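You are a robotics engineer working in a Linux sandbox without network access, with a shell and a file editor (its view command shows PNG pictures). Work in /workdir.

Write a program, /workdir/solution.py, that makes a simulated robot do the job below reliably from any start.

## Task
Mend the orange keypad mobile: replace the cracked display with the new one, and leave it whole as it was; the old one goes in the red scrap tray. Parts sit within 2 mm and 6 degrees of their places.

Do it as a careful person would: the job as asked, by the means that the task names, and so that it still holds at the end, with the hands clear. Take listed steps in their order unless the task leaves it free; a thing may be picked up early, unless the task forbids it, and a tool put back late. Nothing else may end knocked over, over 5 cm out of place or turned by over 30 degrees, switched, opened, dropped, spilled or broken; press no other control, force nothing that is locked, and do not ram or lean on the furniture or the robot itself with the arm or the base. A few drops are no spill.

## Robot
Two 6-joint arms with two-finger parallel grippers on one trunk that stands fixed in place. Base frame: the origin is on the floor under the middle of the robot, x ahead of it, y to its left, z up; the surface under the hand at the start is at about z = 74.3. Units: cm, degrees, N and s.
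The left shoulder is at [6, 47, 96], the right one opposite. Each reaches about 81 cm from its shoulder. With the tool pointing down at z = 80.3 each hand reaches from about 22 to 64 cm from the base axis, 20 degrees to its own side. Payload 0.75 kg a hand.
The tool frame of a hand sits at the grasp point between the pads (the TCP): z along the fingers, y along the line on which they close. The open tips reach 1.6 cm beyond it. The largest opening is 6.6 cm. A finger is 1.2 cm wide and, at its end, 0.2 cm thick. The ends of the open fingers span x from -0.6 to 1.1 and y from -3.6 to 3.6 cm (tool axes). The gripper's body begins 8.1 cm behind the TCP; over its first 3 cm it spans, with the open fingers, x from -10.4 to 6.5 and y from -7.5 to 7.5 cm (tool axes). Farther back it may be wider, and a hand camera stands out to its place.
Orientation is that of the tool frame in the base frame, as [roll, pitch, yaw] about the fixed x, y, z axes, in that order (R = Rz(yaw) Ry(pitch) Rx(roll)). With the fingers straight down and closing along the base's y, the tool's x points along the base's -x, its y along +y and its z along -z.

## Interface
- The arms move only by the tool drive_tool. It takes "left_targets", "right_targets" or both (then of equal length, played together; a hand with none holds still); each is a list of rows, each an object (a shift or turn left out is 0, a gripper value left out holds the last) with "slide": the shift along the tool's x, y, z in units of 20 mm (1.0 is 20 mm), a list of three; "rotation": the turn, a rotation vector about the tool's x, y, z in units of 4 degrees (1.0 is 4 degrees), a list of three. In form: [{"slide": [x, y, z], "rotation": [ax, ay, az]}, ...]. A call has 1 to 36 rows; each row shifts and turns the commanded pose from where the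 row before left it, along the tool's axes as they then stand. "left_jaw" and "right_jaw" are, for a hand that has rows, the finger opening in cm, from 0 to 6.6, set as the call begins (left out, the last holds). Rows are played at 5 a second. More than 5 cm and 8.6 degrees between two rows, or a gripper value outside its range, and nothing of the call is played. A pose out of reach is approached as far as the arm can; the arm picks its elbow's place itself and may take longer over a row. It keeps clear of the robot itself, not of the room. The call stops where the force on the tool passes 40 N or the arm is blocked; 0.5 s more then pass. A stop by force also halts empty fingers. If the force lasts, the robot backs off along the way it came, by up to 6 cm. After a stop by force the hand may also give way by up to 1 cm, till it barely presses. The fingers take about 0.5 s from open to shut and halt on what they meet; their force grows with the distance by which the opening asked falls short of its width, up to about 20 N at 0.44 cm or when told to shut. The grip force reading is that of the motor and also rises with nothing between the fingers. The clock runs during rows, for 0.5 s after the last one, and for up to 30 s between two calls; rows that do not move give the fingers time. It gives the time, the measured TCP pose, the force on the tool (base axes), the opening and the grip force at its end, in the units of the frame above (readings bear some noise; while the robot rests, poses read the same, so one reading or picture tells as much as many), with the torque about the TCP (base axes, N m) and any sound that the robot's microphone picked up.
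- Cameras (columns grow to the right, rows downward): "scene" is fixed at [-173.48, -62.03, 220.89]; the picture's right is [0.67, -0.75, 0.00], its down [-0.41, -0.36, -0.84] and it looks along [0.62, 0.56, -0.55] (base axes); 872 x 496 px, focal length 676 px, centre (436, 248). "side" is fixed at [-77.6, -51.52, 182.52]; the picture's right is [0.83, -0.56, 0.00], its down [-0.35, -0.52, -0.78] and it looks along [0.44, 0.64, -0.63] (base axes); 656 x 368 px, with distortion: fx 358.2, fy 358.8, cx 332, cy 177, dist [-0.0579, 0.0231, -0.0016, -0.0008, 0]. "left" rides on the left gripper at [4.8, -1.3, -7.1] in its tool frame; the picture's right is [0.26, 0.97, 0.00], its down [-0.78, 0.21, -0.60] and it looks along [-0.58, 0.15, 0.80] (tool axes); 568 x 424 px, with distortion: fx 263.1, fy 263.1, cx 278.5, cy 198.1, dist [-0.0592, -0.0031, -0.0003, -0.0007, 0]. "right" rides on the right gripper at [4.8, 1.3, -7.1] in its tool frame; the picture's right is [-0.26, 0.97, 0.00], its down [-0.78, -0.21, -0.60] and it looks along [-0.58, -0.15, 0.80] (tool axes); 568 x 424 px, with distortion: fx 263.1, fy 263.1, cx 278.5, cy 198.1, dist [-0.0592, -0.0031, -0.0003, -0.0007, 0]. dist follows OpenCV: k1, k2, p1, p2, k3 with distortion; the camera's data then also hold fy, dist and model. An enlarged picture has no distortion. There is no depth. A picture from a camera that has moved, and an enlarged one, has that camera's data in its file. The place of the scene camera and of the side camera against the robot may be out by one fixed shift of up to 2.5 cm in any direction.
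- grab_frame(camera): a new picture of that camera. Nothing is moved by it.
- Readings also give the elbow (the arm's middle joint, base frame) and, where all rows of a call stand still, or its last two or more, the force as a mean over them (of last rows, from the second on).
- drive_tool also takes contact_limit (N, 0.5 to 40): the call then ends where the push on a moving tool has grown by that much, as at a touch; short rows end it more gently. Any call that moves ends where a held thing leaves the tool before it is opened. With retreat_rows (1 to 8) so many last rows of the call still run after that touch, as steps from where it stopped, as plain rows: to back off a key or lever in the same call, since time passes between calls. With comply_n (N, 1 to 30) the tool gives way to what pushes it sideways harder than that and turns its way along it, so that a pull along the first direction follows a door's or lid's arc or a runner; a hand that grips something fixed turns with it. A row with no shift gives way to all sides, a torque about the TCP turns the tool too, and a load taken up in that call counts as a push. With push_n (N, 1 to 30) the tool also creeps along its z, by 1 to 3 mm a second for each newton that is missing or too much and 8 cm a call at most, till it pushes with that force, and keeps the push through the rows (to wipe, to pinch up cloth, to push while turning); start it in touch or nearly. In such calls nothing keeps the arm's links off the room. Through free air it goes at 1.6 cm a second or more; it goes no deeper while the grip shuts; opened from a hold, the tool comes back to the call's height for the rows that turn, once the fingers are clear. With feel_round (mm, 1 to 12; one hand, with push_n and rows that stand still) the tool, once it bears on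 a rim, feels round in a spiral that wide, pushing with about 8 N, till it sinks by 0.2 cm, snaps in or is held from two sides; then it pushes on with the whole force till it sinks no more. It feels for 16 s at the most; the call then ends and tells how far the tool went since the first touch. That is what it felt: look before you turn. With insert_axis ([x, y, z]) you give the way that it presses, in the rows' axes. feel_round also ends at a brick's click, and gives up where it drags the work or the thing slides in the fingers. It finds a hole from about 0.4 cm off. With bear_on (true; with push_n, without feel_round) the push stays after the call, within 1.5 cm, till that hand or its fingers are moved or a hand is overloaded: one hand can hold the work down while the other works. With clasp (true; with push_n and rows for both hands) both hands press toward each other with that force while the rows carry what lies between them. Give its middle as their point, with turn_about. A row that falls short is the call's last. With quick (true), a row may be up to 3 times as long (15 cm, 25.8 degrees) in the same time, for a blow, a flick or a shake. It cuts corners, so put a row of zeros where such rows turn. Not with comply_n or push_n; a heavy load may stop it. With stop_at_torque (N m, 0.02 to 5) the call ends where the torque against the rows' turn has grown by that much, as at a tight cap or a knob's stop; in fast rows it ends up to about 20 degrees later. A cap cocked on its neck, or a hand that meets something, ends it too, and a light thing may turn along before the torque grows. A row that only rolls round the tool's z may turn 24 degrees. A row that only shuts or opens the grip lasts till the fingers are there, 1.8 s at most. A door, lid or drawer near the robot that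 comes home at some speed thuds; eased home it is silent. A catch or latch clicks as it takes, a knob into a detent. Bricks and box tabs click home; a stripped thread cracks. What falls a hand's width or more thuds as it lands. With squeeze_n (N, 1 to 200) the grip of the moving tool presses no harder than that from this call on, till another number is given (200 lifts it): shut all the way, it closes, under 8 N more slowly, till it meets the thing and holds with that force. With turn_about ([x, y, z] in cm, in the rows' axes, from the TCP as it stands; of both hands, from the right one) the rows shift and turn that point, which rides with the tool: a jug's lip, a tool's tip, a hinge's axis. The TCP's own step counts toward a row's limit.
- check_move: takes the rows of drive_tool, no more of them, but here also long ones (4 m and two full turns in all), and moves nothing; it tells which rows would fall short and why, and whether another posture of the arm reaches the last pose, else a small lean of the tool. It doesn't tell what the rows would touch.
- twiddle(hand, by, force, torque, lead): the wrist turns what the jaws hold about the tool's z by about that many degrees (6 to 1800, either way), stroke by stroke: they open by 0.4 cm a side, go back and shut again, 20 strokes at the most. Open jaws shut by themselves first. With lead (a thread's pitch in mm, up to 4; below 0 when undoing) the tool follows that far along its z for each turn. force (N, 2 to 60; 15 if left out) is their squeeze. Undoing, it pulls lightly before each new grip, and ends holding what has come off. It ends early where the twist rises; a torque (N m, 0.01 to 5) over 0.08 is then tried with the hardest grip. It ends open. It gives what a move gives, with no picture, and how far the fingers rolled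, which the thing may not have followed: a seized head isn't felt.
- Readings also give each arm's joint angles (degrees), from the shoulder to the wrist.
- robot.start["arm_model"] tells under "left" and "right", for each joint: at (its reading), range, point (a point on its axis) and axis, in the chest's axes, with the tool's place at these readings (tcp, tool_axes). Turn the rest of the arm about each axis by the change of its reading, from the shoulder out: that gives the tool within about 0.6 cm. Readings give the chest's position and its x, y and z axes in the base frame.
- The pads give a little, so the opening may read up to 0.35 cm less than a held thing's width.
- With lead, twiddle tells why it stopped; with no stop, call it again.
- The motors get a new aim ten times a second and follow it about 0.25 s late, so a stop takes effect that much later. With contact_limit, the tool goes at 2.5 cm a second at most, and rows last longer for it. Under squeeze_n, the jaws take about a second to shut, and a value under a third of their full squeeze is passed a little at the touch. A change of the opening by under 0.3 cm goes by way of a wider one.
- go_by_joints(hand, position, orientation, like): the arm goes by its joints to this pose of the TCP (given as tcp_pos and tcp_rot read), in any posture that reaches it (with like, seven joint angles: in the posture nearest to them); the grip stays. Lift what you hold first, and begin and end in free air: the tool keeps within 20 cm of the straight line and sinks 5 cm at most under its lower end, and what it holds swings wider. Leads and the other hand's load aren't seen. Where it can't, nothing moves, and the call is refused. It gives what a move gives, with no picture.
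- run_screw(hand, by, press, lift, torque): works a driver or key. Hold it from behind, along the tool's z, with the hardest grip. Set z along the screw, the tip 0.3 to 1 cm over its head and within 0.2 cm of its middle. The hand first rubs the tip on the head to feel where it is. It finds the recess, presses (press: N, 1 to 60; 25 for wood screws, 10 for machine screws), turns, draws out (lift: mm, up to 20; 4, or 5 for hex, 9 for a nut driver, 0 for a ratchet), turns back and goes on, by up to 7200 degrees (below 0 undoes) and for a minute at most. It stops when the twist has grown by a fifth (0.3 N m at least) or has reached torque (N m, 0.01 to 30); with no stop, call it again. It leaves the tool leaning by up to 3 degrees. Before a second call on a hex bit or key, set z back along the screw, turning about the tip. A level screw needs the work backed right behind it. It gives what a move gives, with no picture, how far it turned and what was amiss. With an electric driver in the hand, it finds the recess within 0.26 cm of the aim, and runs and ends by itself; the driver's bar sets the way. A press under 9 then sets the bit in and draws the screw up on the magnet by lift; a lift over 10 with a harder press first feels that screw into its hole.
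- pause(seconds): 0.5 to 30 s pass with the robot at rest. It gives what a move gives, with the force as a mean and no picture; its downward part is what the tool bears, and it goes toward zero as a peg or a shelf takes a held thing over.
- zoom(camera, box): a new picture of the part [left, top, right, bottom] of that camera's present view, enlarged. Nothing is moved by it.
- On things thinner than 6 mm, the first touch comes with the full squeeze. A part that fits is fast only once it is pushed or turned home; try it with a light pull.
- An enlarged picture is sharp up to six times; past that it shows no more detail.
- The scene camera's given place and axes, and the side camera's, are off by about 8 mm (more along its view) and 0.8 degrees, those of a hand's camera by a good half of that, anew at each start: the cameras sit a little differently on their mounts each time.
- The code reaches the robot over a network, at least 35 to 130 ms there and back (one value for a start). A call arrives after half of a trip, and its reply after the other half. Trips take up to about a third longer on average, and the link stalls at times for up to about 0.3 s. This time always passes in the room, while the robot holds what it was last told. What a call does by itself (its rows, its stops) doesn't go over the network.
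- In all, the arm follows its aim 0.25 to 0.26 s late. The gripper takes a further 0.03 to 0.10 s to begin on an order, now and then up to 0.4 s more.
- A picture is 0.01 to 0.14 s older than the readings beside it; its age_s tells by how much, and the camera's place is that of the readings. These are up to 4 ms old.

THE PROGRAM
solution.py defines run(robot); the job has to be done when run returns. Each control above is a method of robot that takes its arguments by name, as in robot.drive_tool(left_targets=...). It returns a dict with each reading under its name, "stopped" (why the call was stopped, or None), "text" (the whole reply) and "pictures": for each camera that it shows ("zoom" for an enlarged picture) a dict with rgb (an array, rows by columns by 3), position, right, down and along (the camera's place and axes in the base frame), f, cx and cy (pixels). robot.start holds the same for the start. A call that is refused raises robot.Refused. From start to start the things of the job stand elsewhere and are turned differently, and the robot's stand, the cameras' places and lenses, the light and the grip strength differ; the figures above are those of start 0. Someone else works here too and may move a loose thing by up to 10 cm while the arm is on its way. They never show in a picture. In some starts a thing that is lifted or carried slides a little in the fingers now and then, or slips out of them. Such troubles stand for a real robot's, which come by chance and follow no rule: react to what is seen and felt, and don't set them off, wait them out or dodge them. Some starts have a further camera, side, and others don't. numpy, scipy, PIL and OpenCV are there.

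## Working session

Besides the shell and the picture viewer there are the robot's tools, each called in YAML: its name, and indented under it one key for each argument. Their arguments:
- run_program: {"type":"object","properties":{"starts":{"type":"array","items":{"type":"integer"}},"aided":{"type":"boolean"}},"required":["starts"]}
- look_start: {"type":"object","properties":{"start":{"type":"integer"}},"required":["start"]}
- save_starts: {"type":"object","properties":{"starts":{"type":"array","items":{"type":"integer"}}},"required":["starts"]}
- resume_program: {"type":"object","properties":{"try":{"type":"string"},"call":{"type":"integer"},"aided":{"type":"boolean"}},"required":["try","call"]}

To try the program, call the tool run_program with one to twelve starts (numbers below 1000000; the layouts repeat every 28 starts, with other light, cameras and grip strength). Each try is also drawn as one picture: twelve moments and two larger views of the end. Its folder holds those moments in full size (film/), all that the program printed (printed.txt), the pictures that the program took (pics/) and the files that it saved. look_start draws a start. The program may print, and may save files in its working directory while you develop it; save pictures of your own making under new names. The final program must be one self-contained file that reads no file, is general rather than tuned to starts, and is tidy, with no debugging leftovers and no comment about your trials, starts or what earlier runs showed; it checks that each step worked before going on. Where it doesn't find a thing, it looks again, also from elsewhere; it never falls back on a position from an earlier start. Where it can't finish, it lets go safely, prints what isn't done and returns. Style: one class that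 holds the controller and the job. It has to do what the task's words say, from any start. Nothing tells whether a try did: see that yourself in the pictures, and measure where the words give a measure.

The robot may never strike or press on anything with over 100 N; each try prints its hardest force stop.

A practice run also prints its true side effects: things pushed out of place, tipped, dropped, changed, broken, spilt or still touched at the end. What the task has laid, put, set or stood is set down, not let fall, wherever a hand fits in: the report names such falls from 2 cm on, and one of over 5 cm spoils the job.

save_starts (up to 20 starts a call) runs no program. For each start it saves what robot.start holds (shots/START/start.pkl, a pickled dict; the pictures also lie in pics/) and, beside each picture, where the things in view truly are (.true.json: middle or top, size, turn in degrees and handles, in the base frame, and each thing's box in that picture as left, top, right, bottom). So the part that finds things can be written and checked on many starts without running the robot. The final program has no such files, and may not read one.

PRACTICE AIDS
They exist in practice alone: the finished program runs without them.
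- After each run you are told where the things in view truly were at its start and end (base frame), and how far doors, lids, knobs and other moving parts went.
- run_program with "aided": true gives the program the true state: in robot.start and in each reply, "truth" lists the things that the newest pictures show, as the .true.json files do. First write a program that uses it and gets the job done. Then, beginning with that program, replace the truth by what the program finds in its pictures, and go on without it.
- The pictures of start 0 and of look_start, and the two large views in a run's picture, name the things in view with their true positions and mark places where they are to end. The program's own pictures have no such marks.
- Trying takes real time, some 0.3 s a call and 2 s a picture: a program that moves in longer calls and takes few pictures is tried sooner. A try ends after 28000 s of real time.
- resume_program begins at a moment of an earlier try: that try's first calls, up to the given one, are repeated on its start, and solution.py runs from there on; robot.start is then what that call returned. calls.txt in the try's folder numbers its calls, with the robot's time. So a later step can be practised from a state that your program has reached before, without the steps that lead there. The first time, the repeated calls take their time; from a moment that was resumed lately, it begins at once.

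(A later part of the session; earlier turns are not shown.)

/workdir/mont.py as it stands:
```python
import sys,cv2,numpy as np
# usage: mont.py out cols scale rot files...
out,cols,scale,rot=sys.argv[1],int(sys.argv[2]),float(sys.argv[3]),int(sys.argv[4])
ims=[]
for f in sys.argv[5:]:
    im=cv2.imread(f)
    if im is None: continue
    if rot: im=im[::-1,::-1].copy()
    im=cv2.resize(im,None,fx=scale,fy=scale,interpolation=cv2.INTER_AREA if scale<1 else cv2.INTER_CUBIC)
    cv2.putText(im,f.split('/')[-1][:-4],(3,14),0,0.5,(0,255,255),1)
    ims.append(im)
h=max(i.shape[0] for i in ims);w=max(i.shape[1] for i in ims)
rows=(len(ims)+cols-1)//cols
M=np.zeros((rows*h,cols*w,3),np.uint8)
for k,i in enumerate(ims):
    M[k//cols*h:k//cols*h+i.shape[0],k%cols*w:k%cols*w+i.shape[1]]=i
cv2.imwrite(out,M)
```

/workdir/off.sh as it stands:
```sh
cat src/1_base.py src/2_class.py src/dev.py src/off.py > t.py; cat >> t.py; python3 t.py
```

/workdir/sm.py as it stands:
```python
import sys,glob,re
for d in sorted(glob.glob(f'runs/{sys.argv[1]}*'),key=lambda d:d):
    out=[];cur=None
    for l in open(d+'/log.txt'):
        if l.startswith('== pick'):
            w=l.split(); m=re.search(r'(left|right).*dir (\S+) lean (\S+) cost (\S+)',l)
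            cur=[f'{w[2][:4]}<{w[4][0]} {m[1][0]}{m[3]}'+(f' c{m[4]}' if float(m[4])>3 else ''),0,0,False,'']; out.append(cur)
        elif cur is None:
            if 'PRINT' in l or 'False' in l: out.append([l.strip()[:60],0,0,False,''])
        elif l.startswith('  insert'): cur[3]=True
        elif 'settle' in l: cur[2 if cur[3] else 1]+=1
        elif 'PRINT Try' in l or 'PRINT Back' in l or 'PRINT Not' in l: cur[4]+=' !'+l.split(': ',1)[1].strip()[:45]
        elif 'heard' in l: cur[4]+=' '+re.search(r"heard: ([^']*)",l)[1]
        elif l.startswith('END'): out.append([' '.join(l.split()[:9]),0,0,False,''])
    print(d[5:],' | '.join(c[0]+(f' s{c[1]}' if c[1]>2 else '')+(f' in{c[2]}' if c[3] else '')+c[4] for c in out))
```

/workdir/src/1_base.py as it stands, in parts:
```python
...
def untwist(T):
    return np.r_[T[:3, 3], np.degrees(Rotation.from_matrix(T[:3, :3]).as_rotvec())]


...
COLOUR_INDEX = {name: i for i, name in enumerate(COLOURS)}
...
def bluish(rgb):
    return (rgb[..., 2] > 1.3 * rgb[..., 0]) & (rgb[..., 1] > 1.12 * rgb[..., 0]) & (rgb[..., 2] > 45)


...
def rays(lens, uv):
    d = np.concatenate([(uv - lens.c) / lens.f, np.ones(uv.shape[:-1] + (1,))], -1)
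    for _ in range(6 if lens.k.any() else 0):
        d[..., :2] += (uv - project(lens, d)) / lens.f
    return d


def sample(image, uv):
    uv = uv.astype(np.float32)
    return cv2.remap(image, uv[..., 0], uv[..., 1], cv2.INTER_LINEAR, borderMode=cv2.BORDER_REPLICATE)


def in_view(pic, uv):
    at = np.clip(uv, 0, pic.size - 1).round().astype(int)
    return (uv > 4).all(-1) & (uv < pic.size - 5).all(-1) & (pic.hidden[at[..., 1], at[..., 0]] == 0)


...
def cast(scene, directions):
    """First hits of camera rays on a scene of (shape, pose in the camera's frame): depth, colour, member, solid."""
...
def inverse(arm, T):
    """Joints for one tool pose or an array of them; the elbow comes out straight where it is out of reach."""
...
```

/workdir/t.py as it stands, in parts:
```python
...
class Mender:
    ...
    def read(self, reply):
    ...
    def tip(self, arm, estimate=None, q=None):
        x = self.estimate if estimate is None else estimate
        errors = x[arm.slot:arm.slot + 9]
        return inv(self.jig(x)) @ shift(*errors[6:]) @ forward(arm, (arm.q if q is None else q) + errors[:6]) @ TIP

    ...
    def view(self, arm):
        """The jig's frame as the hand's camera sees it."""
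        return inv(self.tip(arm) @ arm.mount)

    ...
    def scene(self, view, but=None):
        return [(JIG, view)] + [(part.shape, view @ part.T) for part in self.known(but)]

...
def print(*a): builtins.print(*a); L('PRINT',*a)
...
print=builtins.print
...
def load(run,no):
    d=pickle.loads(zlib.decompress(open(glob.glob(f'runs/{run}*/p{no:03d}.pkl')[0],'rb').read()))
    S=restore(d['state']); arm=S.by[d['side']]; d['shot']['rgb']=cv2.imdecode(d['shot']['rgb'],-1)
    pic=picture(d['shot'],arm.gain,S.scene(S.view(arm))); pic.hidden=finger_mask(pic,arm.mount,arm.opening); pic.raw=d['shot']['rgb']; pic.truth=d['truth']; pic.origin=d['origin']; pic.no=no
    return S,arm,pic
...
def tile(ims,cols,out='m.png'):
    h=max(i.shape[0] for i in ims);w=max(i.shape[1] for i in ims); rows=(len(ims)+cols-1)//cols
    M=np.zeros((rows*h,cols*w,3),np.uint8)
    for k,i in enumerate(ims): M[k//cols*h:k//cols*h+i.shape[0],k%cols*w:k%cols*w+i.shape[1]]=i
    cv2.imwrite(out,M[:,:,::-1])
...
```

```bash
cd /workdir; python3 sm.py 032 | cut -c1-1200; sed 's/  */ /g' runs/032_start2/log.txt | awk '/== pick old/{f=1} f' | head -75 | cut -c1-200
```

```text
032_start1 cove<s l15 pop | batt<s l15 | spea<s l15 | came<s l15 | fram<s l15 pop | boar<s l15 | old<s r15 | new<l r15 | new<m r15 in1 | boar<m r20 in1 | boar<l r20 !the fingers missed the main board. | boar<l r20 in1 !a move is out of the right arm's reach. | boar<m r20 in0 !the main board slipped out of the fingers. | boar<l r20 s4 !the fingers do not get to the main board. | boar<l r20 s4 !the fingers do not get to the main board. | boar<l r20 s3 in1 !a move is out of the right arm's reach. | boar<m r20 in1 | boar<l l15 in1 | fram<m l15 in1 snap | came<m l15 in1 | spea<m l15 in2 | batt<m l15 in1 | cove<m l15 in1 snap | END t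 900.4 calls 728 pics 142 cpu 120
032_start11 cove<s l15 pop | batt<s l15 | spea<s r15 | came<s r15 | fram<s r15 pop | boar<s r15 | old<s r10 !the cracked display slipped out of the finger | old<l r15 s3 | new<l r10 in7 !a move is out of the right arm's reach. !the new display does not lie where it was set | new<l r10 c7.2 s4 !the fingers do not get to the new display. | new<l r10 c5.3 s4 !the fingers do not get to the new display. | new<l r10 c5.4 s4 !the fingers do not get to the new display. | new<l r10 c4.3 s4 !the fingers do not get to the new display. | new<l r10 c4.1 s4 !the fingers do not get to the new display. | new<l r10 c4.2 s4 !the fingers do not get to the new display. | new<l r10 s4 !the fingers do not get to the new display. !the fingers do not get to the new display. No | END t 659.8 calls 584 pics 84 cpu 75
032_start2 cove<s l15 pop | batt<s l15 | spea<s l15 | came<s r15 | fram<s l15 pop | boar<s l15 | old<s r15 | new<l r15 !the new display is not where it was. | new<l r15 c3.5 in1 | boar<m r15 pop !the main board is not where it was. | boar<l l30 !the main board is not where it was. | boar<l l30 !the main board is not where it was. | boar<l l30 !the main board is not where it was. | boar<l l30 !the main board is not where it was. | boar<l l30 !the main board is not where it was. | boar<l l30 !the main board is not where it was. | boar<l l30 !the main board is not where it was. !the main board is not where it was. Not in pl | END t 523.8 calls 332 pics 112 cpu 175
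032_start4 mount right False [0. 0. 0.] | cove<s l15 pop | batt<s l15 | spea<s r15 | came<s r15 | fram<s l15 pop | boar<s l15 | old<s r10 !the fingers missed the cracked display. | old<s r10 | new<l r10 c3.1 in3 | boar<m r15 in2 | fram<m l15 in1 snap | came<m l15 in1 | spea<m r15 in2 | batt<m l15 in1 | cove<m l15 in2 snap | END t 600.2 calls 507 pics 103 cpu 81
032_start6 cove<s l15 !the back cover is not to be seen in the phone !the back cover is nowhere to be seen. | cove<l l15 !the back cover is not where it was. !the back cover is nowhere to be seen. !the back cover is nowhere to be seen. !the back cover is nowhere to be seen. !the back cover is nowhere to be seen. !the back cover is nowhere to be seen. !the back cover is nowhere to be seen. !the back cover is nowhere to be seen. Not in  | END t 889.3 calls 316 pics 146 cpu 433
032_start7 cove<s l15 pop | batt<s l15 | spea<s l15 | came<s r15 | fram<s l15 pop | boar<s l15 | old<s r15 !the fingers missed the cracked display. | old<s r15 | new<l r20 in1 | boar<m r15 in4 | boar<l r15 in1 !a move is out of the right arm's reach. | boar<m r15 in3 | fram<m l15 in2 snap | came<m r15 in1 | spea<m r15 in1 | batt<m l15 in1 | cove<m l15 !the back cover cannot be taken as it seems to !the back cover cannot be taken as it seems to !the back cover cannot be taken as it seems to !the back cover cannot be taken as it seems to !the back cover cannot be taken as it seems to !the back cover cannot be taken as it seems to !the back cover cannot be taken as it seems to !the back cover cannot be taken as it seems to | END t 731.2 calls 607 pics 126 cpu 137
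== pick old from seat t=229.1 call 161 cpu 42 right at [-0.6 0. 0.17] dir 180 lean 15 cost 1.1
 p46 fix r ok 436/503 jump [-0.03 0. -0.07 -0.02 0.2 -0.14] tip [2.66 0.11 2.2 ]
 p46 see old ok sh0.90 n187 col0.60 [ 3.18 0. 0.36 -0.05 0.21 -0.05] d [-0.02 0. 0.06 -0.05 0.21 -0.05] TRUE 3.2,0.0 z0.3..0.8 y0 t0
 settle 3 [-0.04 0.05 0.04 0.33 -0.09 0.18]
 shut w 4.09 tip [ 2.48 -0.03 0.49]
 p47 see old ok sh0.98 n159 col0.30 [ 2.84 0.35 1.63 0.85 1.18 -0.07] d [-0.07 -0.01 0.04 0.1 0.45 0.01] TRUE 2.8,0.3 z1.6..2.3 y0 t1
 held w 4.09 grasp off [ 0.05 0.01 0.02 -0.32 0.34 -0.34] clicks 0
 carry to [ 19.96 -13.01 -1.59 0.02 0.18 -2.9 ]
 p48 fix r FAILED 0/0 jump [0. 0. 0. 0. 0. 0.] tip [ 19.48 -12.97 1.65]
 p48 see tray ok sh0.99 n71 col0.44 [ 20.04 -12.99 -2.13 -0.19 -0. -2.99] d [ 0.08 0.02 -0.13 -0.21 -0.19 -0.09] TRUE 20.0,-13.0 z-2.0..0.4 y-3 t0
 p49 see old ok sh0.93 n170 col0.55 [ 19.84 -12.88 1.6 0.16 0.34 -3.03] d [-0. -0. 0.01 -0.05 -0.24 -0.02] TRUE 19.8,-12.9 z1.6..2.2 y-3 t0
 settle 5 [ 0.03 -0.02 0.18 -0.05 -0.34 -0.1 ]
 let go [ 20.07 -13.01 -1.6 -0.24 -0.34 -3.09] F [-3.6, -3.6, 14.3]
 p50 see old ok sh0.98 n208 col0.79 [ 20.1 -13.09 -1.61 -0.14 0.21 -3.21] d [ 0.03 -0.08 -0.01 0.08 0.55 -0.12] TRUE 20.1,-13.1 z-1.6..-1.1 y-3 t0
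== pick new from loose t=265.0 call 188 cpu 44 right at [0. 0. 0.17] dir 180 lean 15 cost 1.7
 p51 fix r ok 48/48 jump [ 0.06 -0.07 -0.04 -0.03 -0.07 0.03] tip [14.1 2.95 1.13]
 p52 see new BAD sh0.00 n0 col-0.94 [14.19 3.7 -2. -0. -0. 0.98] d [0.08 0.43 0.13 0.26 0.22 4. ] TRUE 13.6,10.3 z-2.0..-1.5 y2 t0
 p52 see new BAD sh0.00 n0 col-0.94 [14.22 3.7 -2.13 -0.27 -0.21 0.98] d [ 0.11 0.43 0. -0. -0. 4. ] TRUE 13.6,10.3 z-2.0..-1.5 y2 t0
PRINT Trying again: the new display is not where it was.
 p53 fix r ok 175/176 jump [-0.04 0.03 0.04 0.07 0.14 -0.04] tip [11.88 4.39 8.15]
 p54 see new ok sh0.84 n107 col0.91 [13.6 10.31 -2.14 -0.06 -0.28 1.91] d [ 0.1 0.06 -0.14 -0.06 -0.28 1.91] TRUE 13.6,10.3 z-2.0..-1.5 y2 t0
 p54 see new ok sh0.61 n83 col0.64 [ 13.61 10.34 -2.2 0.95 -0.53 -178.19] d [ 0.11 0.09 -0.2 0.95 -0.53 -178.19] TRUE 13.6,10.3 z-2.0..-1.5 y2 t0
 p54 see new ok sh0.64 n83 col0.65 [ 13.61 10.34 -2.21 3.44 -4.05 -178.75] d [ 0.11 0.09 -0.21 3.44 -4.05 -178.75] TRUE 13.6,10.3 z-2.0..-1.5 y2 t0
== pick new from loose t=275.3 call 196 cpu 51 right at [0.5 0. 0.17] dir 180 lean 15 cost 3.5
 p55 fix r ok 33/42 jump [ 0.08 -0.15 -0.14 0.07 -0.16 0.03] tip [14.2 10.2 1.35]
 p56 see new ok sh1.00 n162 col0.59 [13.55 10.19 -2.15 0.02 0.15 1.49] d [-0.05 -0.12 -0.01 0.08 0.43 -0.42] TRUE 13.6,10.3 z-2.0..-1.5 y2 t0
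 settle 3 [ 0.14 -0.09 0.01 0.3 -0.14 -0.19]
 shut w 4.06 tip [14.05 10.26 -1.57]
 p57 see new ok sh1.00 n145 col0.44 [13.3 10.47 -1.08 0.75 0.38 1.5 ] d [-0.15 0.07 0.34 0.16 0.01 0.05] TRUE 13.3,10.6 z-0.9..-0.3 y2 t1
 held w 4.06 grasp off [-0.15 0.01 -0.07 -0.32 -0.05 0.08] clicks 0
 insert 290.5
 carry to [3.2 0. 0.3 0. 0. 0. ]
 -> [0.08 0.17 1.52 0.45 0.1 0.06] did [14.42 -7.23 8.61 -2.77 -4.26 16.36] F 0.5
 p58 fix r ok 193/226 jump [-0.08 0.16 0.2 -0.17 -0.1 0.09] tip [3.85 0.32 2.27]
 p58 see new ok sh0.93 n119 col0.70 [ 3.2 0.33 2.03 0.36 -0.08 0.17] d [-0. -0. 0.01 0.07 -0.08 0.02] TRUE 3.2,0.3 z2.0..2.6 y0 t0
 -> [ 0.11 0.07 1. 0.07 0.1 -0.2 ] did [ 0.02 -0.01 1.54 0.45 -1.48 -0.03] F 0.4
 -> [-0.16 0.11 1.04 0.16 0.8 -0.15] did [ 0. 0.08 -0.08 0.55 -0.53 -0.35] F -0.5
 -> [-0.01 0.04 1.01 0.07 0.5 -0.01] did [-0.01 -0.12 0.22 -0.15 0.2 -0.06] F -0.8
 -> [-0.05 0.13 1.09 0.26 0.51 -0.06] did [ 0.02 0.02 -0.2 -0.18 0.02 0.14] F -0.5
 -> [-0.06 0.14 1.11 0.26 0.51 -0.06] did [-0. 0.02 -0.08 -0.01 0.06 0.01] F -0.8
 -> [-0.09 0.05 1.12 -0.03 0.6 -0.08] did [-0.02 0. -0.02 0.3 0.16 -0.07] F -0.8
 -> [-0.06 0.01 1. -0.03 0.5 -0.09] did [ 0.04 0.05 0.12 -0.08 -0.11 0.05] F 0.7
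 -> [-0.05 0.01 0.97 -0.03 0.5 -0.09] did [-0.01 0.01 0.04 0.01 -0.05 -0.02] F 1.8
 -> [ 0.04 -0.05 0.78 -0.22 0.4 -0.14] did [-0.04 0.08 0.21 0.09 -0.07 -0.04] F 1.1
 settle 9 [ 0.04 -0.05 0.03 -0.22 0.4 -0.14]
 -> [ 0.09 -0.13 0.69 -0.41 0.1 -0.08] did [ 0.05 0.16 -0.22 -0.12 0.4 0.11] F 3.8
 -> [ 0.09 -0.12 0.69 -0.41 0.1 -0.08] did [-0.01 0.02 -0.04 -0. 0.02 -0. ] F 3.9
 -> [-0.01 -0.07 0.6 -0.31 0.4 0.09] did [-0.03 0.14 -0.01 0.25 -0.35 -0.36] F 4.6
 -> [-0.02 -0.06 0.59 -0.22 0.5 0.05] did [ 0. -0.07 0.18 0.02 -0.25 -0.03] F 5.9
 -> [ 0.01 -0.06 0.23 -0.41 0.4 0. ] did [-0.04 0.44 -0.17 0.08 -0.06 -0.03] F 3.5
 -> [-0.01 -0.06 0.13 -0.41 0.3 0. ] did [ 0.04 0.19 -0.19 -0.1 0.06 0.08] F 4.0
 -> [-0.01 -0.06 0.11 -0.41 0.3 0. ] did [ 0. 0.02 0. 0. -0.02 -0. ] F 3.6
 p59 fix r ok 183/253 jump [ 0.04 0.02 -0.03 -0.01 -0.03 0.02] tip [ 3.89 -0.05 0.61]
 p59 see new ok sh0.94 n136 col0.66 [ 3.23 -0.05 0.36 -0.51 0.77 -0.04] d [-0. -0. -0.02 -0.09 0.51 -0.06] TRUE 3.3,-0.1 z0.3..0.9 y0 t1
 let go [ 3.23 -0.05 0.36 -0.51 0.77 -0.04] F [2.0, 3.3, 3.6]
 p60 fix r ok 213/276 jump [-0.04 -0. -0.01 -0.04 0.03 -0. ] tip [ 4.26 -0.02 0.59]
 p60 see new ok sh0.94 n153 col0.67 [ 3.24 -0.04 0.33 -0.16 0.22 -0.13] d [ 0. 0.01 -0.03 0.35 -0.55 -0.09] TRUE 3.3,0.0 z0.3..0.9 y0 t0
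== pick board from mat t=312.4 call 230 cpu 54 right at [1.2 0. 0.28] dir 180 lean 15 cost 0.0
 ! 316.1 None ['heard: pop']
 p61 fix r FAILED 0/0 jump [0. 0. 0. 0. 0. 0.] tip [ -2.53 -15.78 1.23]
 p62 see board BAD sh0.11 n19 col0.10 [ -4.68 -15.42 -1.95 0.03 -0.1 6.73] d [-1. 0.18 0.09 0.04 -0.2 6.39] TRUE -3.7,-15.6 z-2.0..-1.6 y0 t0
 p62 see board BAD sh0.22 n22 col0.10 [ -4.67 -15.58 -1.94 13.42 1.17 8.24] d [-0.99 0.02 0.1 13.43 1.03 7.92] TRUE -3.7,-15.6 z-2.0..-1.6 y0 t0
PRINT Trying again: the main board is not where it was.
 p63 fix r FAILED 86/364 jump [0. 0. 0. 0. 0. 0.] tip [ -3.48 -14.72 7.38]
 p64 see board BAD sh0.35 n78 col0.16 [ -4.33 -15.35 -1.91 -0.02 0.06 0.89] d [-0.58 0.4 0.09 -0.02 0.06 0.89] TRUE -3.7,-15.6 z-2.0..-1.6 y0 t0
 p64 see board BAD sh0.39 n72 col0.18 [ -4.63 -15.38 -0.97 -5.02 -13.34 -0.09] d [ -0.88 0.37 1.03 -5.02 -13.34 -0.09] TRUE -3.7,-15.6 z-2.0..-1.6 y0 t0
 p64 see board BAD sh0.38 n84 col0.13 [ -4.13 -15.34 -2.03 -0.07 0.03 -179. ] d [ -0.38 0.41 -0.03 -0.07 0.03 -179. ] TRUE -3.7,-15.6 z-2.0..-1.6 y0 t0
 p64 see board BAD sh0.34 n77 col0.15 [ -3.95 -15.35 -0.99 1.11 -4.68 179.45] d [ -0.2 0.4 1.01 1.11 -4.68 179.45] TRUE -3.7,-15.6 z-2.0..-1.6 y0 t0
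 p65 fix r FAILED 96/383 jump [0. 0. 0. 0. 0. 0.] tip [ -3.22 -14.03 15.87]
 p66 see board BAD sh0.33 n75 col0.18 [ -4.12 -15.36 -2.09 0.07 -0.09 0.68] d [-0.37 0.14 -0.09 0.07 -0.09 0.68] TRUE -3.7,-15.6 z-2.0..-1.6 y0 t0
 p66 see board BAD sh0.43 n70 col0.17 [ -3.97 -15.34 -2.02 3.89 2.58 0.72] d [-0.22 0.16 -0.02 3.89 2.58 0.72] TRUE -3.7,-15.6 z-2.0..-1.6 y0 t0
 p66 see board BAD sh0.25 n57 col0.17 [ -3.92 -15.49 -1.92 0.11 -0.09 178.62] d [ -0.17 0.01 0.08 0.11 -0.09 178.62] TRUE -3.7,-15.6 z-2.0..-1.6 y0 t0
 p66 see board BAD sh0.42 n95 col0.16 [ -3.8 -15.3 -0.95 0.38 16.58 -178.7 ] d [ -0.05 0.2 1.05 0.38 16.58 -178.7 ] TRUE -3.7,-15.6 z-2.0..-1.6 y0 t0
 p67 fix r ok 115/153 jump [-0.05 0.04 -0.01 -0. 0.1 -0.1 ] tip [ -7.64 -11.51 14.61]
 p68 fix r FAILED 124/647 jump [0. 0. 0. 0. 0. 0.] tip [ 4.36 -11.5 13.52]
```

```bash
cd /workdir && sh off.sh <<'E'
ims=[]
for no in (58,59,60,61,62,63):
    S,arm,pic=load('032_start2',no); print(no,arm.opening,untwist(S.tip(arm)),arm.q,inverse(arm,arm.aim)-arm.q)
    im=np.clip(pic.rgb,0,255).astype('u1'); cv2.putText(im,str(no),(3,14),0,.5,(255,255,0)); ims.append(im)
tile(ims,3)
E
sed -n 222,236p runs/032_start2/calls.txt | cut -c1-250
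```

```text
58 4.06 [   3.93    0.16    2.06    0.13 -164.85   -1.12] [ 47.19  66.35  41.12   9.39  60.99 131.86] [ 0.26 -0.66 -1.42 -0.09  0.41  0.43]
59 4.06 [   3.85   -0.07    0.64   -0.17 -164.58    0.21] [ 47.2   67.37  42.43  10.51  58.97 131.26] [ 0.02  0.06 -0.25 -0.11  0.38  0.24]
60 5.21 [   4.29   -0.01    0.6     0.11 -165.7     0.67] [ 47.07  67.56  41.86   9.79  60.33 131.43] [-0.06 -4.   -0.8   0.12  1.38  0.5 ]
61 5.19 [  -2.53  -15.78    1.23    0.78 -165.04    0.38] [ 64.68  58.86  57.97   6.96  49.54 148.51] [-0.16 -0.59  0.19  0.17 -0.45 -0.08]
62 5.19 [  -2.53  -15.78    1.23    0.78 -165.04    0.38] [ 64.68  58.86  57.97   6.96  49.54 148.51] [-0.16 -0.59  0.19  0.17 -0.45 -0.08]
63 6.57 [  -3.48  -14.72    7.38    0.21 -150.42    0.28] [ 61.55  48.97  68.31  21.05  38.08 135.64] [-0.1  -1.97  0.01  0.08 -0.15  0.04]
222 305.5 s drive_tool
223 306.2 s drive_tool
224 307.0 s drive_tool
225 307.8 s drive_tool
226 308.6 s drive_tool
227 308.6 s zoom
228 310.6 s drive_tool
229 312.4 s drive_tool
230 312.4 s zoom
231 316.1 s drive_tool
232 316.1 s grab_frame
233 316.5 s zoom
234 319.0 s drive_tool
235 320.8 s drive_tool
236 323.1 s drive_tool
```

View /workdir/m.png

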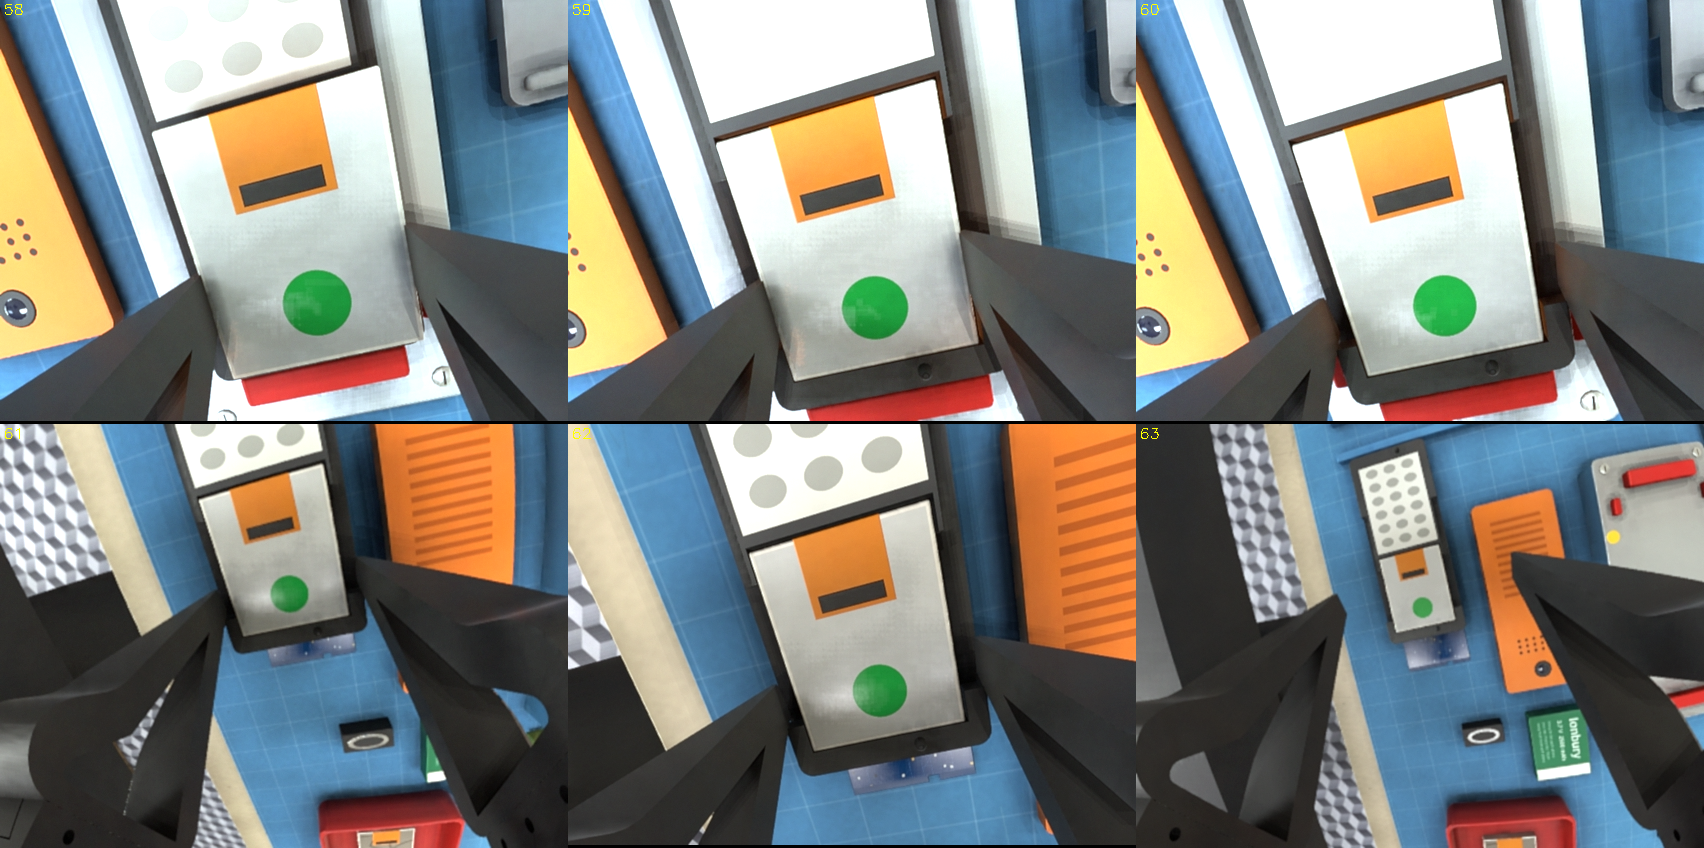

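```bash
cd /workdir && sed 's/  */ /g' runs/032_start6/log.txt | head -40 | cut -c1-170; python3 mont.py m.png 3 1 0 $(ls runs/032_start6/v00[3-9]fix.jpg runs/032_start6/v01[0-9]fix.jpg runs/032_start6/v01[0-9]cover.jpg | sed -n '1p;3p;10,13p')
```

```text
mount left True [-0.96 -0.51 -0.3 ]
mount left True [-0.01 0. 0.03]
mount left True [0. 0.01 0.01]
mount left True [-0.01 0. 0.01]
 p12 fix l ok 799/820 jump [ 0.21 -0.29 0.17 1.82 0.35 0.9 ] tip [ 8.02 -0.73 16.08]
 p13 fix l ok 655/732 jump [ 0.17 0.35 -0.06 0.2 0.13 0.16] tip [1.25 1.88 8.13]
mount right True [-0.27 0.02 0.1 ]
 p16 fix r ok 439/528 jump [-0.78 0.94 -0.1 1. 0.51 0.9 ] tip [11.63 -1.4 11.09]
 p17 fix r ok 745/748 jump [-0.45 0.32 0.44 0.15 0.59 0.16] tip [0.49 0.99 8.56]
 p18 fix r ok 443/490 jump [ 0.42 -0.57 -0.05 -0.77 -0.48 0.12] tip [22.24 1.12 14.38]
 p19 see new ok sh0.99 n160 col0.85 [ 13.84 5.96 -1.99 -0.08 -0.15 -23.03] d [ 0.1 -0. 0.01 -0.06 -0.16 -3.03] TRUE 13.9,6.0 z-2.0..-1.5 y-23 t0
 p19 see new BAD sh0.36 n65 col0.57 [ 13.83 5.97 -1.97 -0.01 -0.06 157.01] d [ 0.09 -0. 0.03 -0. -0.06 177.01] TRUE 13.9,6.0 z-2.0..-1.5 y-23 t0
 p19 see new ok sh0.50 n91 col0.61 [ 13.73 6.02 -2.02 -6.53 -0.07 156.66] d [ -0.02 0.01 -0.02 -7.09 -1.32 176.63] TRUE 13.9,6.0 z-2.0..-1.5 y-23 t0
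 p20 fix r ok 319/342 jump [ 0.04 -0. 0. -0.01 -0.08 -0. ] tip [ 21.78 -13.34 14.36]
 p21 see tray ok sh0.96 n110 col0.27 [ 20. -12.92 -2.1 -0.12 -0.11 -2.78] d [ 0. 0.08 -0.1 -0.12 -0.11 -2.78] TRUE 20.0,-13.0 z-2.0..0.4 y-3 t0
 p22 fix l ok 196/211 jump [ 0.02 -0.03 0.02 0.08 -0.1 -0.22] tip [ 6.11 -10.02 14.87]
 p23 fix l ok 472/472 jump [-0.11 0.1 0.01 0.21 0.01 -0.05] tip [-5.78 -9.66 14.41]
 p24 fix l ok 590/590 jump [ 0.03 -0.04 -0.08 0.05 0.07 0.06] tip [-5.81 9.06 15.1 ]
== pick cover from seat t=96.9 call 52 cpu 31 left at [0. 0. 0.4] dir 0 lean 15 cost 0.0
 p25 fix l ok 599/664 jump [-0.02 -0.01 0.05 -0.14 0.07 0.1 ] tip [-0.01 -0.09 3.73]
 p25 see cover BAD sh0.93 n456 col-0.23 [-0. 0. 1.5 0.23 0.02 -0.02] d [-0. 0. -0. 0.23 0.02 -0.02] TRUE 0.0,0.0 z1.5..2.4 y0 t0
PRINT Trying again: the back cover is not to be seen in the phone.
 p26 fix l ok 295/869 jump [ 0.04 0. 0.05 -0.04 -0.08 0.06] tip [1.28 1.95 7.74]
 p27 fix l ok 285/803 jump [ 0.02 -0.01 0.01 -0.01 -0. -0.05] tip [ 2.34 3.36 15.52]
 p28 see cover BAD sh0.77 n363 col-0.05 [-0.51 -0.03 1.62 -0.21 -0.65 0.38] d [ 1.24 0.47 3.62 -0.21 -0.65 0.38] TRUE 0.0,0.0 z1.5..2.4 y0 t0
 p28 see cover BAD sh0.78 n365 col-0.04 [-0.57 -0.09 1.4 0.34 0.48 0.11] d [1.18 0.41 3.4 0.34 0.48 0.11] TRUE 0.0,0.0 z1.5..2.4 y0 t0
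 p28 see cover BAD sh0.34 n161 col-0.09 [ -1.67 0.03 1.78 0.05 0.01 -179.75] d [ 0.08 0.53 3.78 0.05 0.01 -179.75] TRUE 0.0,0.0 z1.5..2.4 y0 t0
 p28 see cover BAD sh0.41 n217 col-0.08 [ -1.72 -0.07 1.48 0.99 -2.92 -179.5 ] d [ 0.03 0.43 3.48 0.99 -2.92 -179.5 ] TRUE 0.0,0.0 z1.5..2.4 y0 t0
 p29 fix l ok 120/533 jump [-0.03 0.07 -0.01 0.11 0.04 0.03] tip [-5.96 9.13 13.66]
 p30 fix l ok 172/262 jump [ 0.05 -0.08 -0.02 -0.09 0.02 -0.13] tip [ 6.35 -10.18 13.55]
 p31 fix l ok 91/268 jump [-0.05 0.03 0.01 0.07 0.03 -0.04] tip [-5.73 -9.85 13.57]
 p32 fix r ok 60/250 jump [ 0.3 -0.06 0.14 -0.28 -0.24 -0.01] tip [19.01 6.29 14.29]
 p33 see cover BAD sh0.36 n37 col0.01 [ 3.09 0.36 1.95 0.1 0.04 -0.49] d [ 2.14 1.51 3.95 0.11 0.03 -10.49] TRUE 0.0,0.0 z1.5..2.4 y0 t0
 p33 see cover BAD sh0.44 n35 col0.00 [ 3.44 0.32 1.81 -10.29 -1.11 -0.01] d [ 2.48 1.41 3.81 -10.36 -0.21 -9.99] TRUE 0.0,0.0 z1.5..2.4 y0 t0
 p33 see cover BAD sh0.16 n70 col-0.06 [ 4.92 0.35 1.97 0. -0.51 179.57] d [ 3.94 1.19 3.97 -0.04 -0.48 169.57] TRUE 0.0,0.0 z1.5..2.4 y0 t0
 p33 see cover BAD sh0.20 n88 col-0.05 [ 4.99 0.31 2.12 1.16 -15.14 178.47] d [ 4. 1.13 4.12 -0.16 -14.4 168.54] TRUE 0.0,0.0 z1.5..2.4 y0 t0
 p34 see cover BAD sh0.24 n22 col0.06 [ 1.83 0.47 1.99 0.08 -0.04 -2.74] d [ 2.08 1.72 3.99 0.08 -0.04 -2.74] TRUE 0.0,0.0 z1.5..2.4 y0 t0
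 p34 see cover BAD sh0.75 n68 col0.09 [ 1.34 0.06 1.36 2.23 1.64 -1.3 ] d [ 1.59 1.31 3.36 2.23 1.64 -1.3 ] TRUE 0.0,0.0 z1.5..2.4 y0 t0
 p34 see cover BAD sh0.15 n59 col-0.01 [ 3.26 0.33 1.92 -0.8 -0.56 179.83] d [ 3.51 1.58 3.92 -0.8 -0.56 179.83] TRUE 0.0,0.0 z1.5..2.4 y0 t0
 p34 see cover BAD sh0.19 n74 col0.01 [ 2.85 0.05 1.39 2.41 -4.8 178.64] d [ 3.1 1.3 3.39 2.41 -4.8 178.64] TRUE 0.0,0.0 z1.5..2.4 y0 t0ls: cannot access 'runs/032_start6/v00[3-9]fix.jpg': No such file or directory
ls: cannot access 'runs/032_start6/v01[0-9]cover.jpg': No such file or directory
```

View /workdir/m.png

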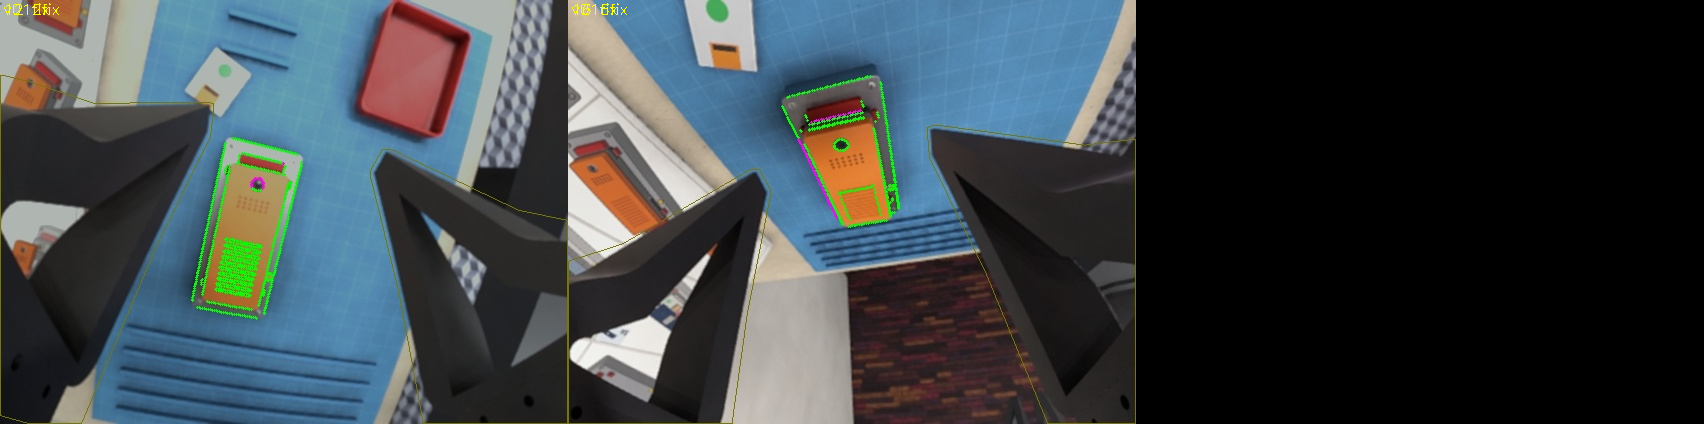

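```bash
cd /workdir && sh off.sh <<'E'
import re
ims=[]
for d in sorted(glob.glob('runs/03[012]*')):
    run=d[5:]
    log=open(d+'/log.txt').read()
    nos=sorted({int(m[1]) for m in re.finditer(r'p(\d+) see cover',log)})
    for no in nos[:1]+nos[2:3]:
        S,arm,pic=load(run,no); view=S.view(arm); b=S.parts['cover']
        if b.place=='lost': continue
        sc=S.scene(view)
        uv=np.stack(np.meshgrid(*(np.arange(0.5,n,4) for n in pic.size)),-1).reshape(-1,2); uv=uv[in_view(pic,uv)]
        _,col,mem,_=cast(sc,rays(pic,uv)); raw=sample(pic.raw,uv[None])[0]
        f=lambda c: np.median(raw[col==COLOUR_INDEX[c]],0).round().astype(int) if (col==COLOUR_INDEX[c]).sum()>20 else '-'
        print(run[4:],no,arm.side[0],'gain',pic.gain,'mat',f('mat'),'orange',f('orange'),'->',(f('orange')*pic.gain).round(),'red',f('red'),'max',raw.max(0))
        if no==nos[0]: ims.append(cv2.resize(pic.raw,None,fx=.6,fy=.6))
tile(ims,4)
E
```

```text
start0 16 l gain [0.77 0.89 0.94] mat [104 147 178] orange [255 147  71] -> [196. 131.  67.] red - max [255 255 255]
start0 19 l gain [0.79 0.92 0.97] mat [102 143 174] orange [255 148  71] -> [202. 136.  69.] red - max [255 255 254]
start11 16 l gain [1.14 1.15 1.19] mat [ 70 113 141] orange [200 112  50] -> [229. 129.  60.] red - max [225 211 215]
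start11 19 l gain [1.29 1.29 1.31] mat [ 63 103 129] orange [193 106  48] -> [249. 136.  63.] red - max [220 196 195]
start16 16 r gain [0.88 1.02 1.11] mat [ 91 128 151] orange [178  87  38] -> [156.  88.  42.] red - max [255 237 229]
start16 19 r gain [0.83 0.95 1.04] mat [ 97 138 162] orange [168  81  36] -> [140.  77.  37.] red - max [255 212 201]
start3 15 l gain [1.23 1.25 1.29] mat [ 65 104 131] orange [197 107  51] -> [242. 134.  66.] red [147  49  44] max [235 234 231]
start3 18 l gain [1.21 1.26 1.29] mat [ 78 120 129] orange [208 113  56] -> [252. 143.  72.] red [154  59  55] max [250 250 247]
start5 15 l gain [0.89 0.98 1.05] mat [ 90 134 160] orange [213 138  80] -> [189. 135.  84.] red - max [221 205 203]
start5 18 l gain [0.85 0.94 1.01] mat [ 95 140 167] orange [223 142  81] -> [190. 133.  82.] red - max [226 212 205]
start1 16 l gain [1.14 1.15 1.19] mat [ 70 113 142] orange [201 112  51] -> [230. 129.  61.] red - max [225 208 211]
start1 19 l gain [1.29 1.29 1.31] mat [ 63 103 129] orange [193 106  48] -> [249. 136.  63.] red - max [220 208 210]
start11 16 l gain [1.14 1.15 1.19] mat [ 70 113 142] orange [201 112  51] -> [230. 129.  61.] red - max [225 208 211]
start11 19 l gain [1.29 1.29 1.31] mat [ 63 103 129] orange [193 106  48] -> [249. 136.  63.] red - max [220 208 210]
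start2 16 l gain [0.91 0.95 0.93] mat [ 89 138 180] orange [240 136  71] -> [218. 129.  66.] red [193  78  64] max [255 253 255]
start2 19 l gain [1.   1.05 1.02] mat [ 81 126 165] orange [228 127  66] -> [228. 133.  68.] red - max [243 238 247]
start4 18 l gain [1.01 1.03 1.02] mat [ 80 127 165] orange [232 131  68] -> [235. 135.  70.] red [124  38  34] max [255 255 255]
start4 21 l gain [0.96 0.99 0.98] mat [ 85 134 174] orange [249 140  73] -> [240. 139.  71.] red - max [255 255 255]
start6 25 l gain [0.6  0.63 0.66] mat [135 208 254] orange [255 220 159] -> [152. 138. 105.] red - max [255 255 255]
start7 16 l gain [0.95 0.96 0.94] mat [ 85 137 180] orange [238 137  70] -> [227. 131.  66.] red - max [255 255 255]
start7 19 l gain [1.07 1.07 1.04] mat [ 76 122 162] orange [222 126  65] -> [237. 135.  68.] red - max [244 242 246]
```

View /workdir/m.png

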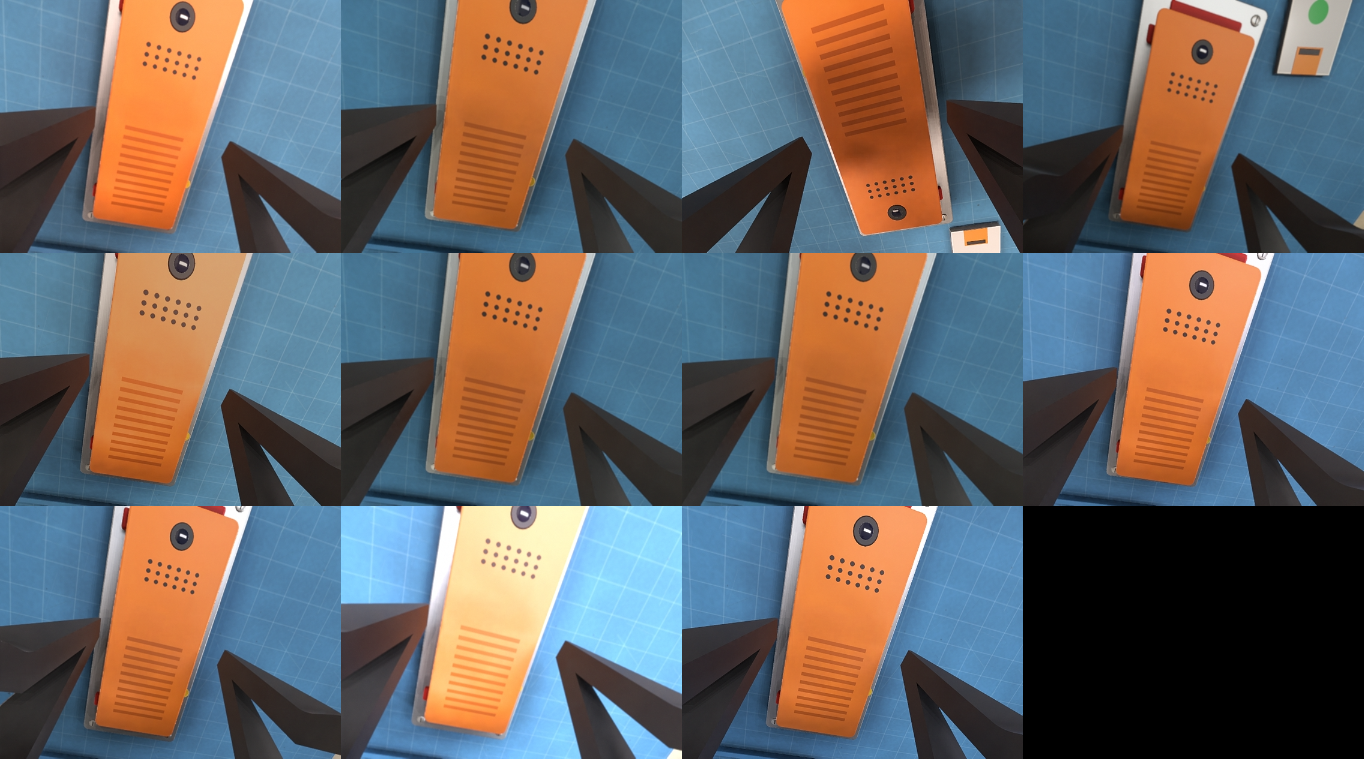

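save_starts:
  starts: [100,101,102,103,104,105,106,107,108,109,110,111,112,113,114,115,116,117,118,119]

```text
shots/100: start.pkl, pics/000_scene.true.json, pics/000_right.true.json, pics/000_left.true.json, pics/000_side.true.json
shots/101: start.pkl, pics/000_scene.true.json, pics/000_right.true.json, pics/000_left.true.json, pics/000_side.true.json
shots/102: start.pkl, pics/000_scene.true.json, pics/000_right.true.json, pics/000_left.true.json, pics/000_side.true.json
shots/103: start.pkl, pics/000_scene.true.json, pics/000_right.true.json, pics/000_left.true.json, pics/000_side.true.json
shots/104: start.pkl, pics/000_scene.true.json, pics/000_right.true.json, pics/000_left.true.json, pics/000_side.true.json
shots/105: start.pkl, pics/000_scene.true.json, pics/000_right.true.json, pics/000_left.true.json, pics/000_side.true.json
shots/106: start.pkl, pics/000_scene.true.json, pics/000_right.true.json, pics/000_left.true.json, pics/000_side.true.json
shots/107: start.pkl, pics/000_scene.true.json, pics/000_right.true.json, pics/000_left.true.json, pics/000_side.true.json
shots/108: start.pkl, pics/000_scene.true.json, pics/000_right.true.json, pics/000_left.true.json, pics/000_side.true.json
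shots/109: start.pkl, pics/000_scene.true.json, pics/000_right.true.json, pics/000_left.true.json, pics/000_side.true.json
shots/110: start.pkl, pics/000_scene.true.json, pics/000_right.true.json, pics/000_left.true.json, pics/000_side.true.json
shots/111: start.pkl, pics/000_scene.true.json, pics/000_right.true.json, pics/000_left.true.json, pics/000_side.true.json
shots/112: start.pkl, pics/000_scene.true.json, pics/000_right.true.json, pics/000_left.true.json, pics/000_side.true.json
shots/113: start.pkl, pics/000_scene.true.json, pics/000_right.true.json, pics/000_left.true.json, pics/000_side.true.json
shots/114: start.pkl, pics/000_scene.true.json, pics/000_right.true.json, pics/000_left.true.json, pics/000_side.true.json
shots/115: start.pkl, pics/000_scene.true.json, pics/000_right.true.json, pics/000_left.true.json, pics/000_side.true.json
shots/116: start.pkl, pics/000_scene.true.json, pics/000_right.true.json, pics/000_left.true.json, pics/000_side.true.json
shots/117: start.pkl, pics/000_scene.true.json, pics/000_right.true.json, pics/000_left.true.json, pics/000_side.true.json
shots/118: start.pkl, pics/000_scene.true.json, pics/000_right.true.json, pics/000_left.true.json, pics/000_side.true.json
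shots/119: start.pkl, pics/000_scene.true.json, pics/000_right.true.json, pics/000_left.true.json, pics/000_side.true.json
```

```bash
cd /workdir && sh off.sh <<'E'
ims=[]
for s in list(range(28))+list(range(100,120)):
    d=pickle.load(open(f'shots/{s}/start.pkl','rb')); o=[]
    for c in ('left','right'):
        rgb=d['pictures'][c]['rgb'].astype('f4'); m=bluish(rgb)
        o.append(str(np.median(rgb[m],0).astype(int)) if m.sum()>2000 else '-')
        im=cv2.resize(d['pictures'][c]['rgb'],None,fx=.25,fy=.25,interpolation=cv2.INTER_AREA); cv2.putText(im,f'{s}{c[0]}',(2,12),0,.4,(255,255,0)); ims.append(im)
    print(s,*o,end=' | ')
tile(ims,12)
E
```

```text
0 [ 77 107 133] [ 68 107 140] | 1 [ 62 101 132] [ 52  91 125] | 2 [ 59  93 126] [ 70 107 138] | 3 [ 57  91 116] [ 74 115 146] | 4 [ 63 101 134] [ 50  82 110] | 5 [ 70 107 129] [ 86 137 172] | 6 [ 95 152 203] [ 76 119 159] | 7 [ 62 101 138] [ 59  95 131] | 8 [ 78 119 150] [ 70 112 145] | 9 [ 67 113 144] [ 74 123 162] | 10 [ 78 117 140] [ 81 126 156] | 11 [ 52  86 107] [ 75 118 145] | 12 [ 70 108 132] [ 62  95 116] | 13 [ 58  96 129] [ 52  87 115] | 14 [ 61  99 127] [ 59  97 129] | 15 [ 83 138 184] [ 77 124 164] | 16 [ 85 130 163] [ 70  99 120] | 17 [ 78 123 157] [ 61  96 116] | 18 [ 69 107 137] [ 81 122 153] | 19 [ 64 101 135] [ 55  88 118] | 20 [ 64  99 126] [ 63  98 126] | 21 [ 63 102 140] [ 56  88 122] | 22 [ 72 108 137] [ 70 110 141] | 23 [ 67 106 134] [ 62 100 128] | 24 [ 60 101 139] [ 66 104 136] | 25 [ 69 113 148] [ 71 110 141] | 26 [ 78 121 157] [ 66 108 137] | 27 [ 88 136 172] [ 95 145 189] | 100 [ 71 108 138] [ 57  87 112] | 101 [ 74 122 157] [ 73 123 155] | 102 [ 65 103 131] [ 68 112 146] | 103 [ 84 133 168] [ 86 137 175] | 104 [ 59  96 130] [ 70 111 149] | 105 [ 59  97 126] [ 57  93 122] | 106 [ 80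 124 160] [ 67 103 134] | 107 [ 80 125 162] [ 72 115 151] | 108 [ 80 125 151] [ 68 110 143] | 109 [ 74 125 171] [ 70 114 154] | 110 [ 60  97 129] [ 61  95 126] | 111 [ 52  84 109] [ 55  93 125] | 112 [ 87 139 180] [ 61  96 124] | 113 [ 82 130 162] [ 67 105 128] | 114 [ 68 109 146] [ 72 113 153] | 115 [ 86 132 167] [ 74 116 144] | 116 [ 83 129 162] [ 65 101 126] | 117 [ 56  91 116] [ 54  93 123] | 118 [ 66 105 138] [ 70 113 147] | 119 [ 69 113 150] [ 69 110 143] | 
```

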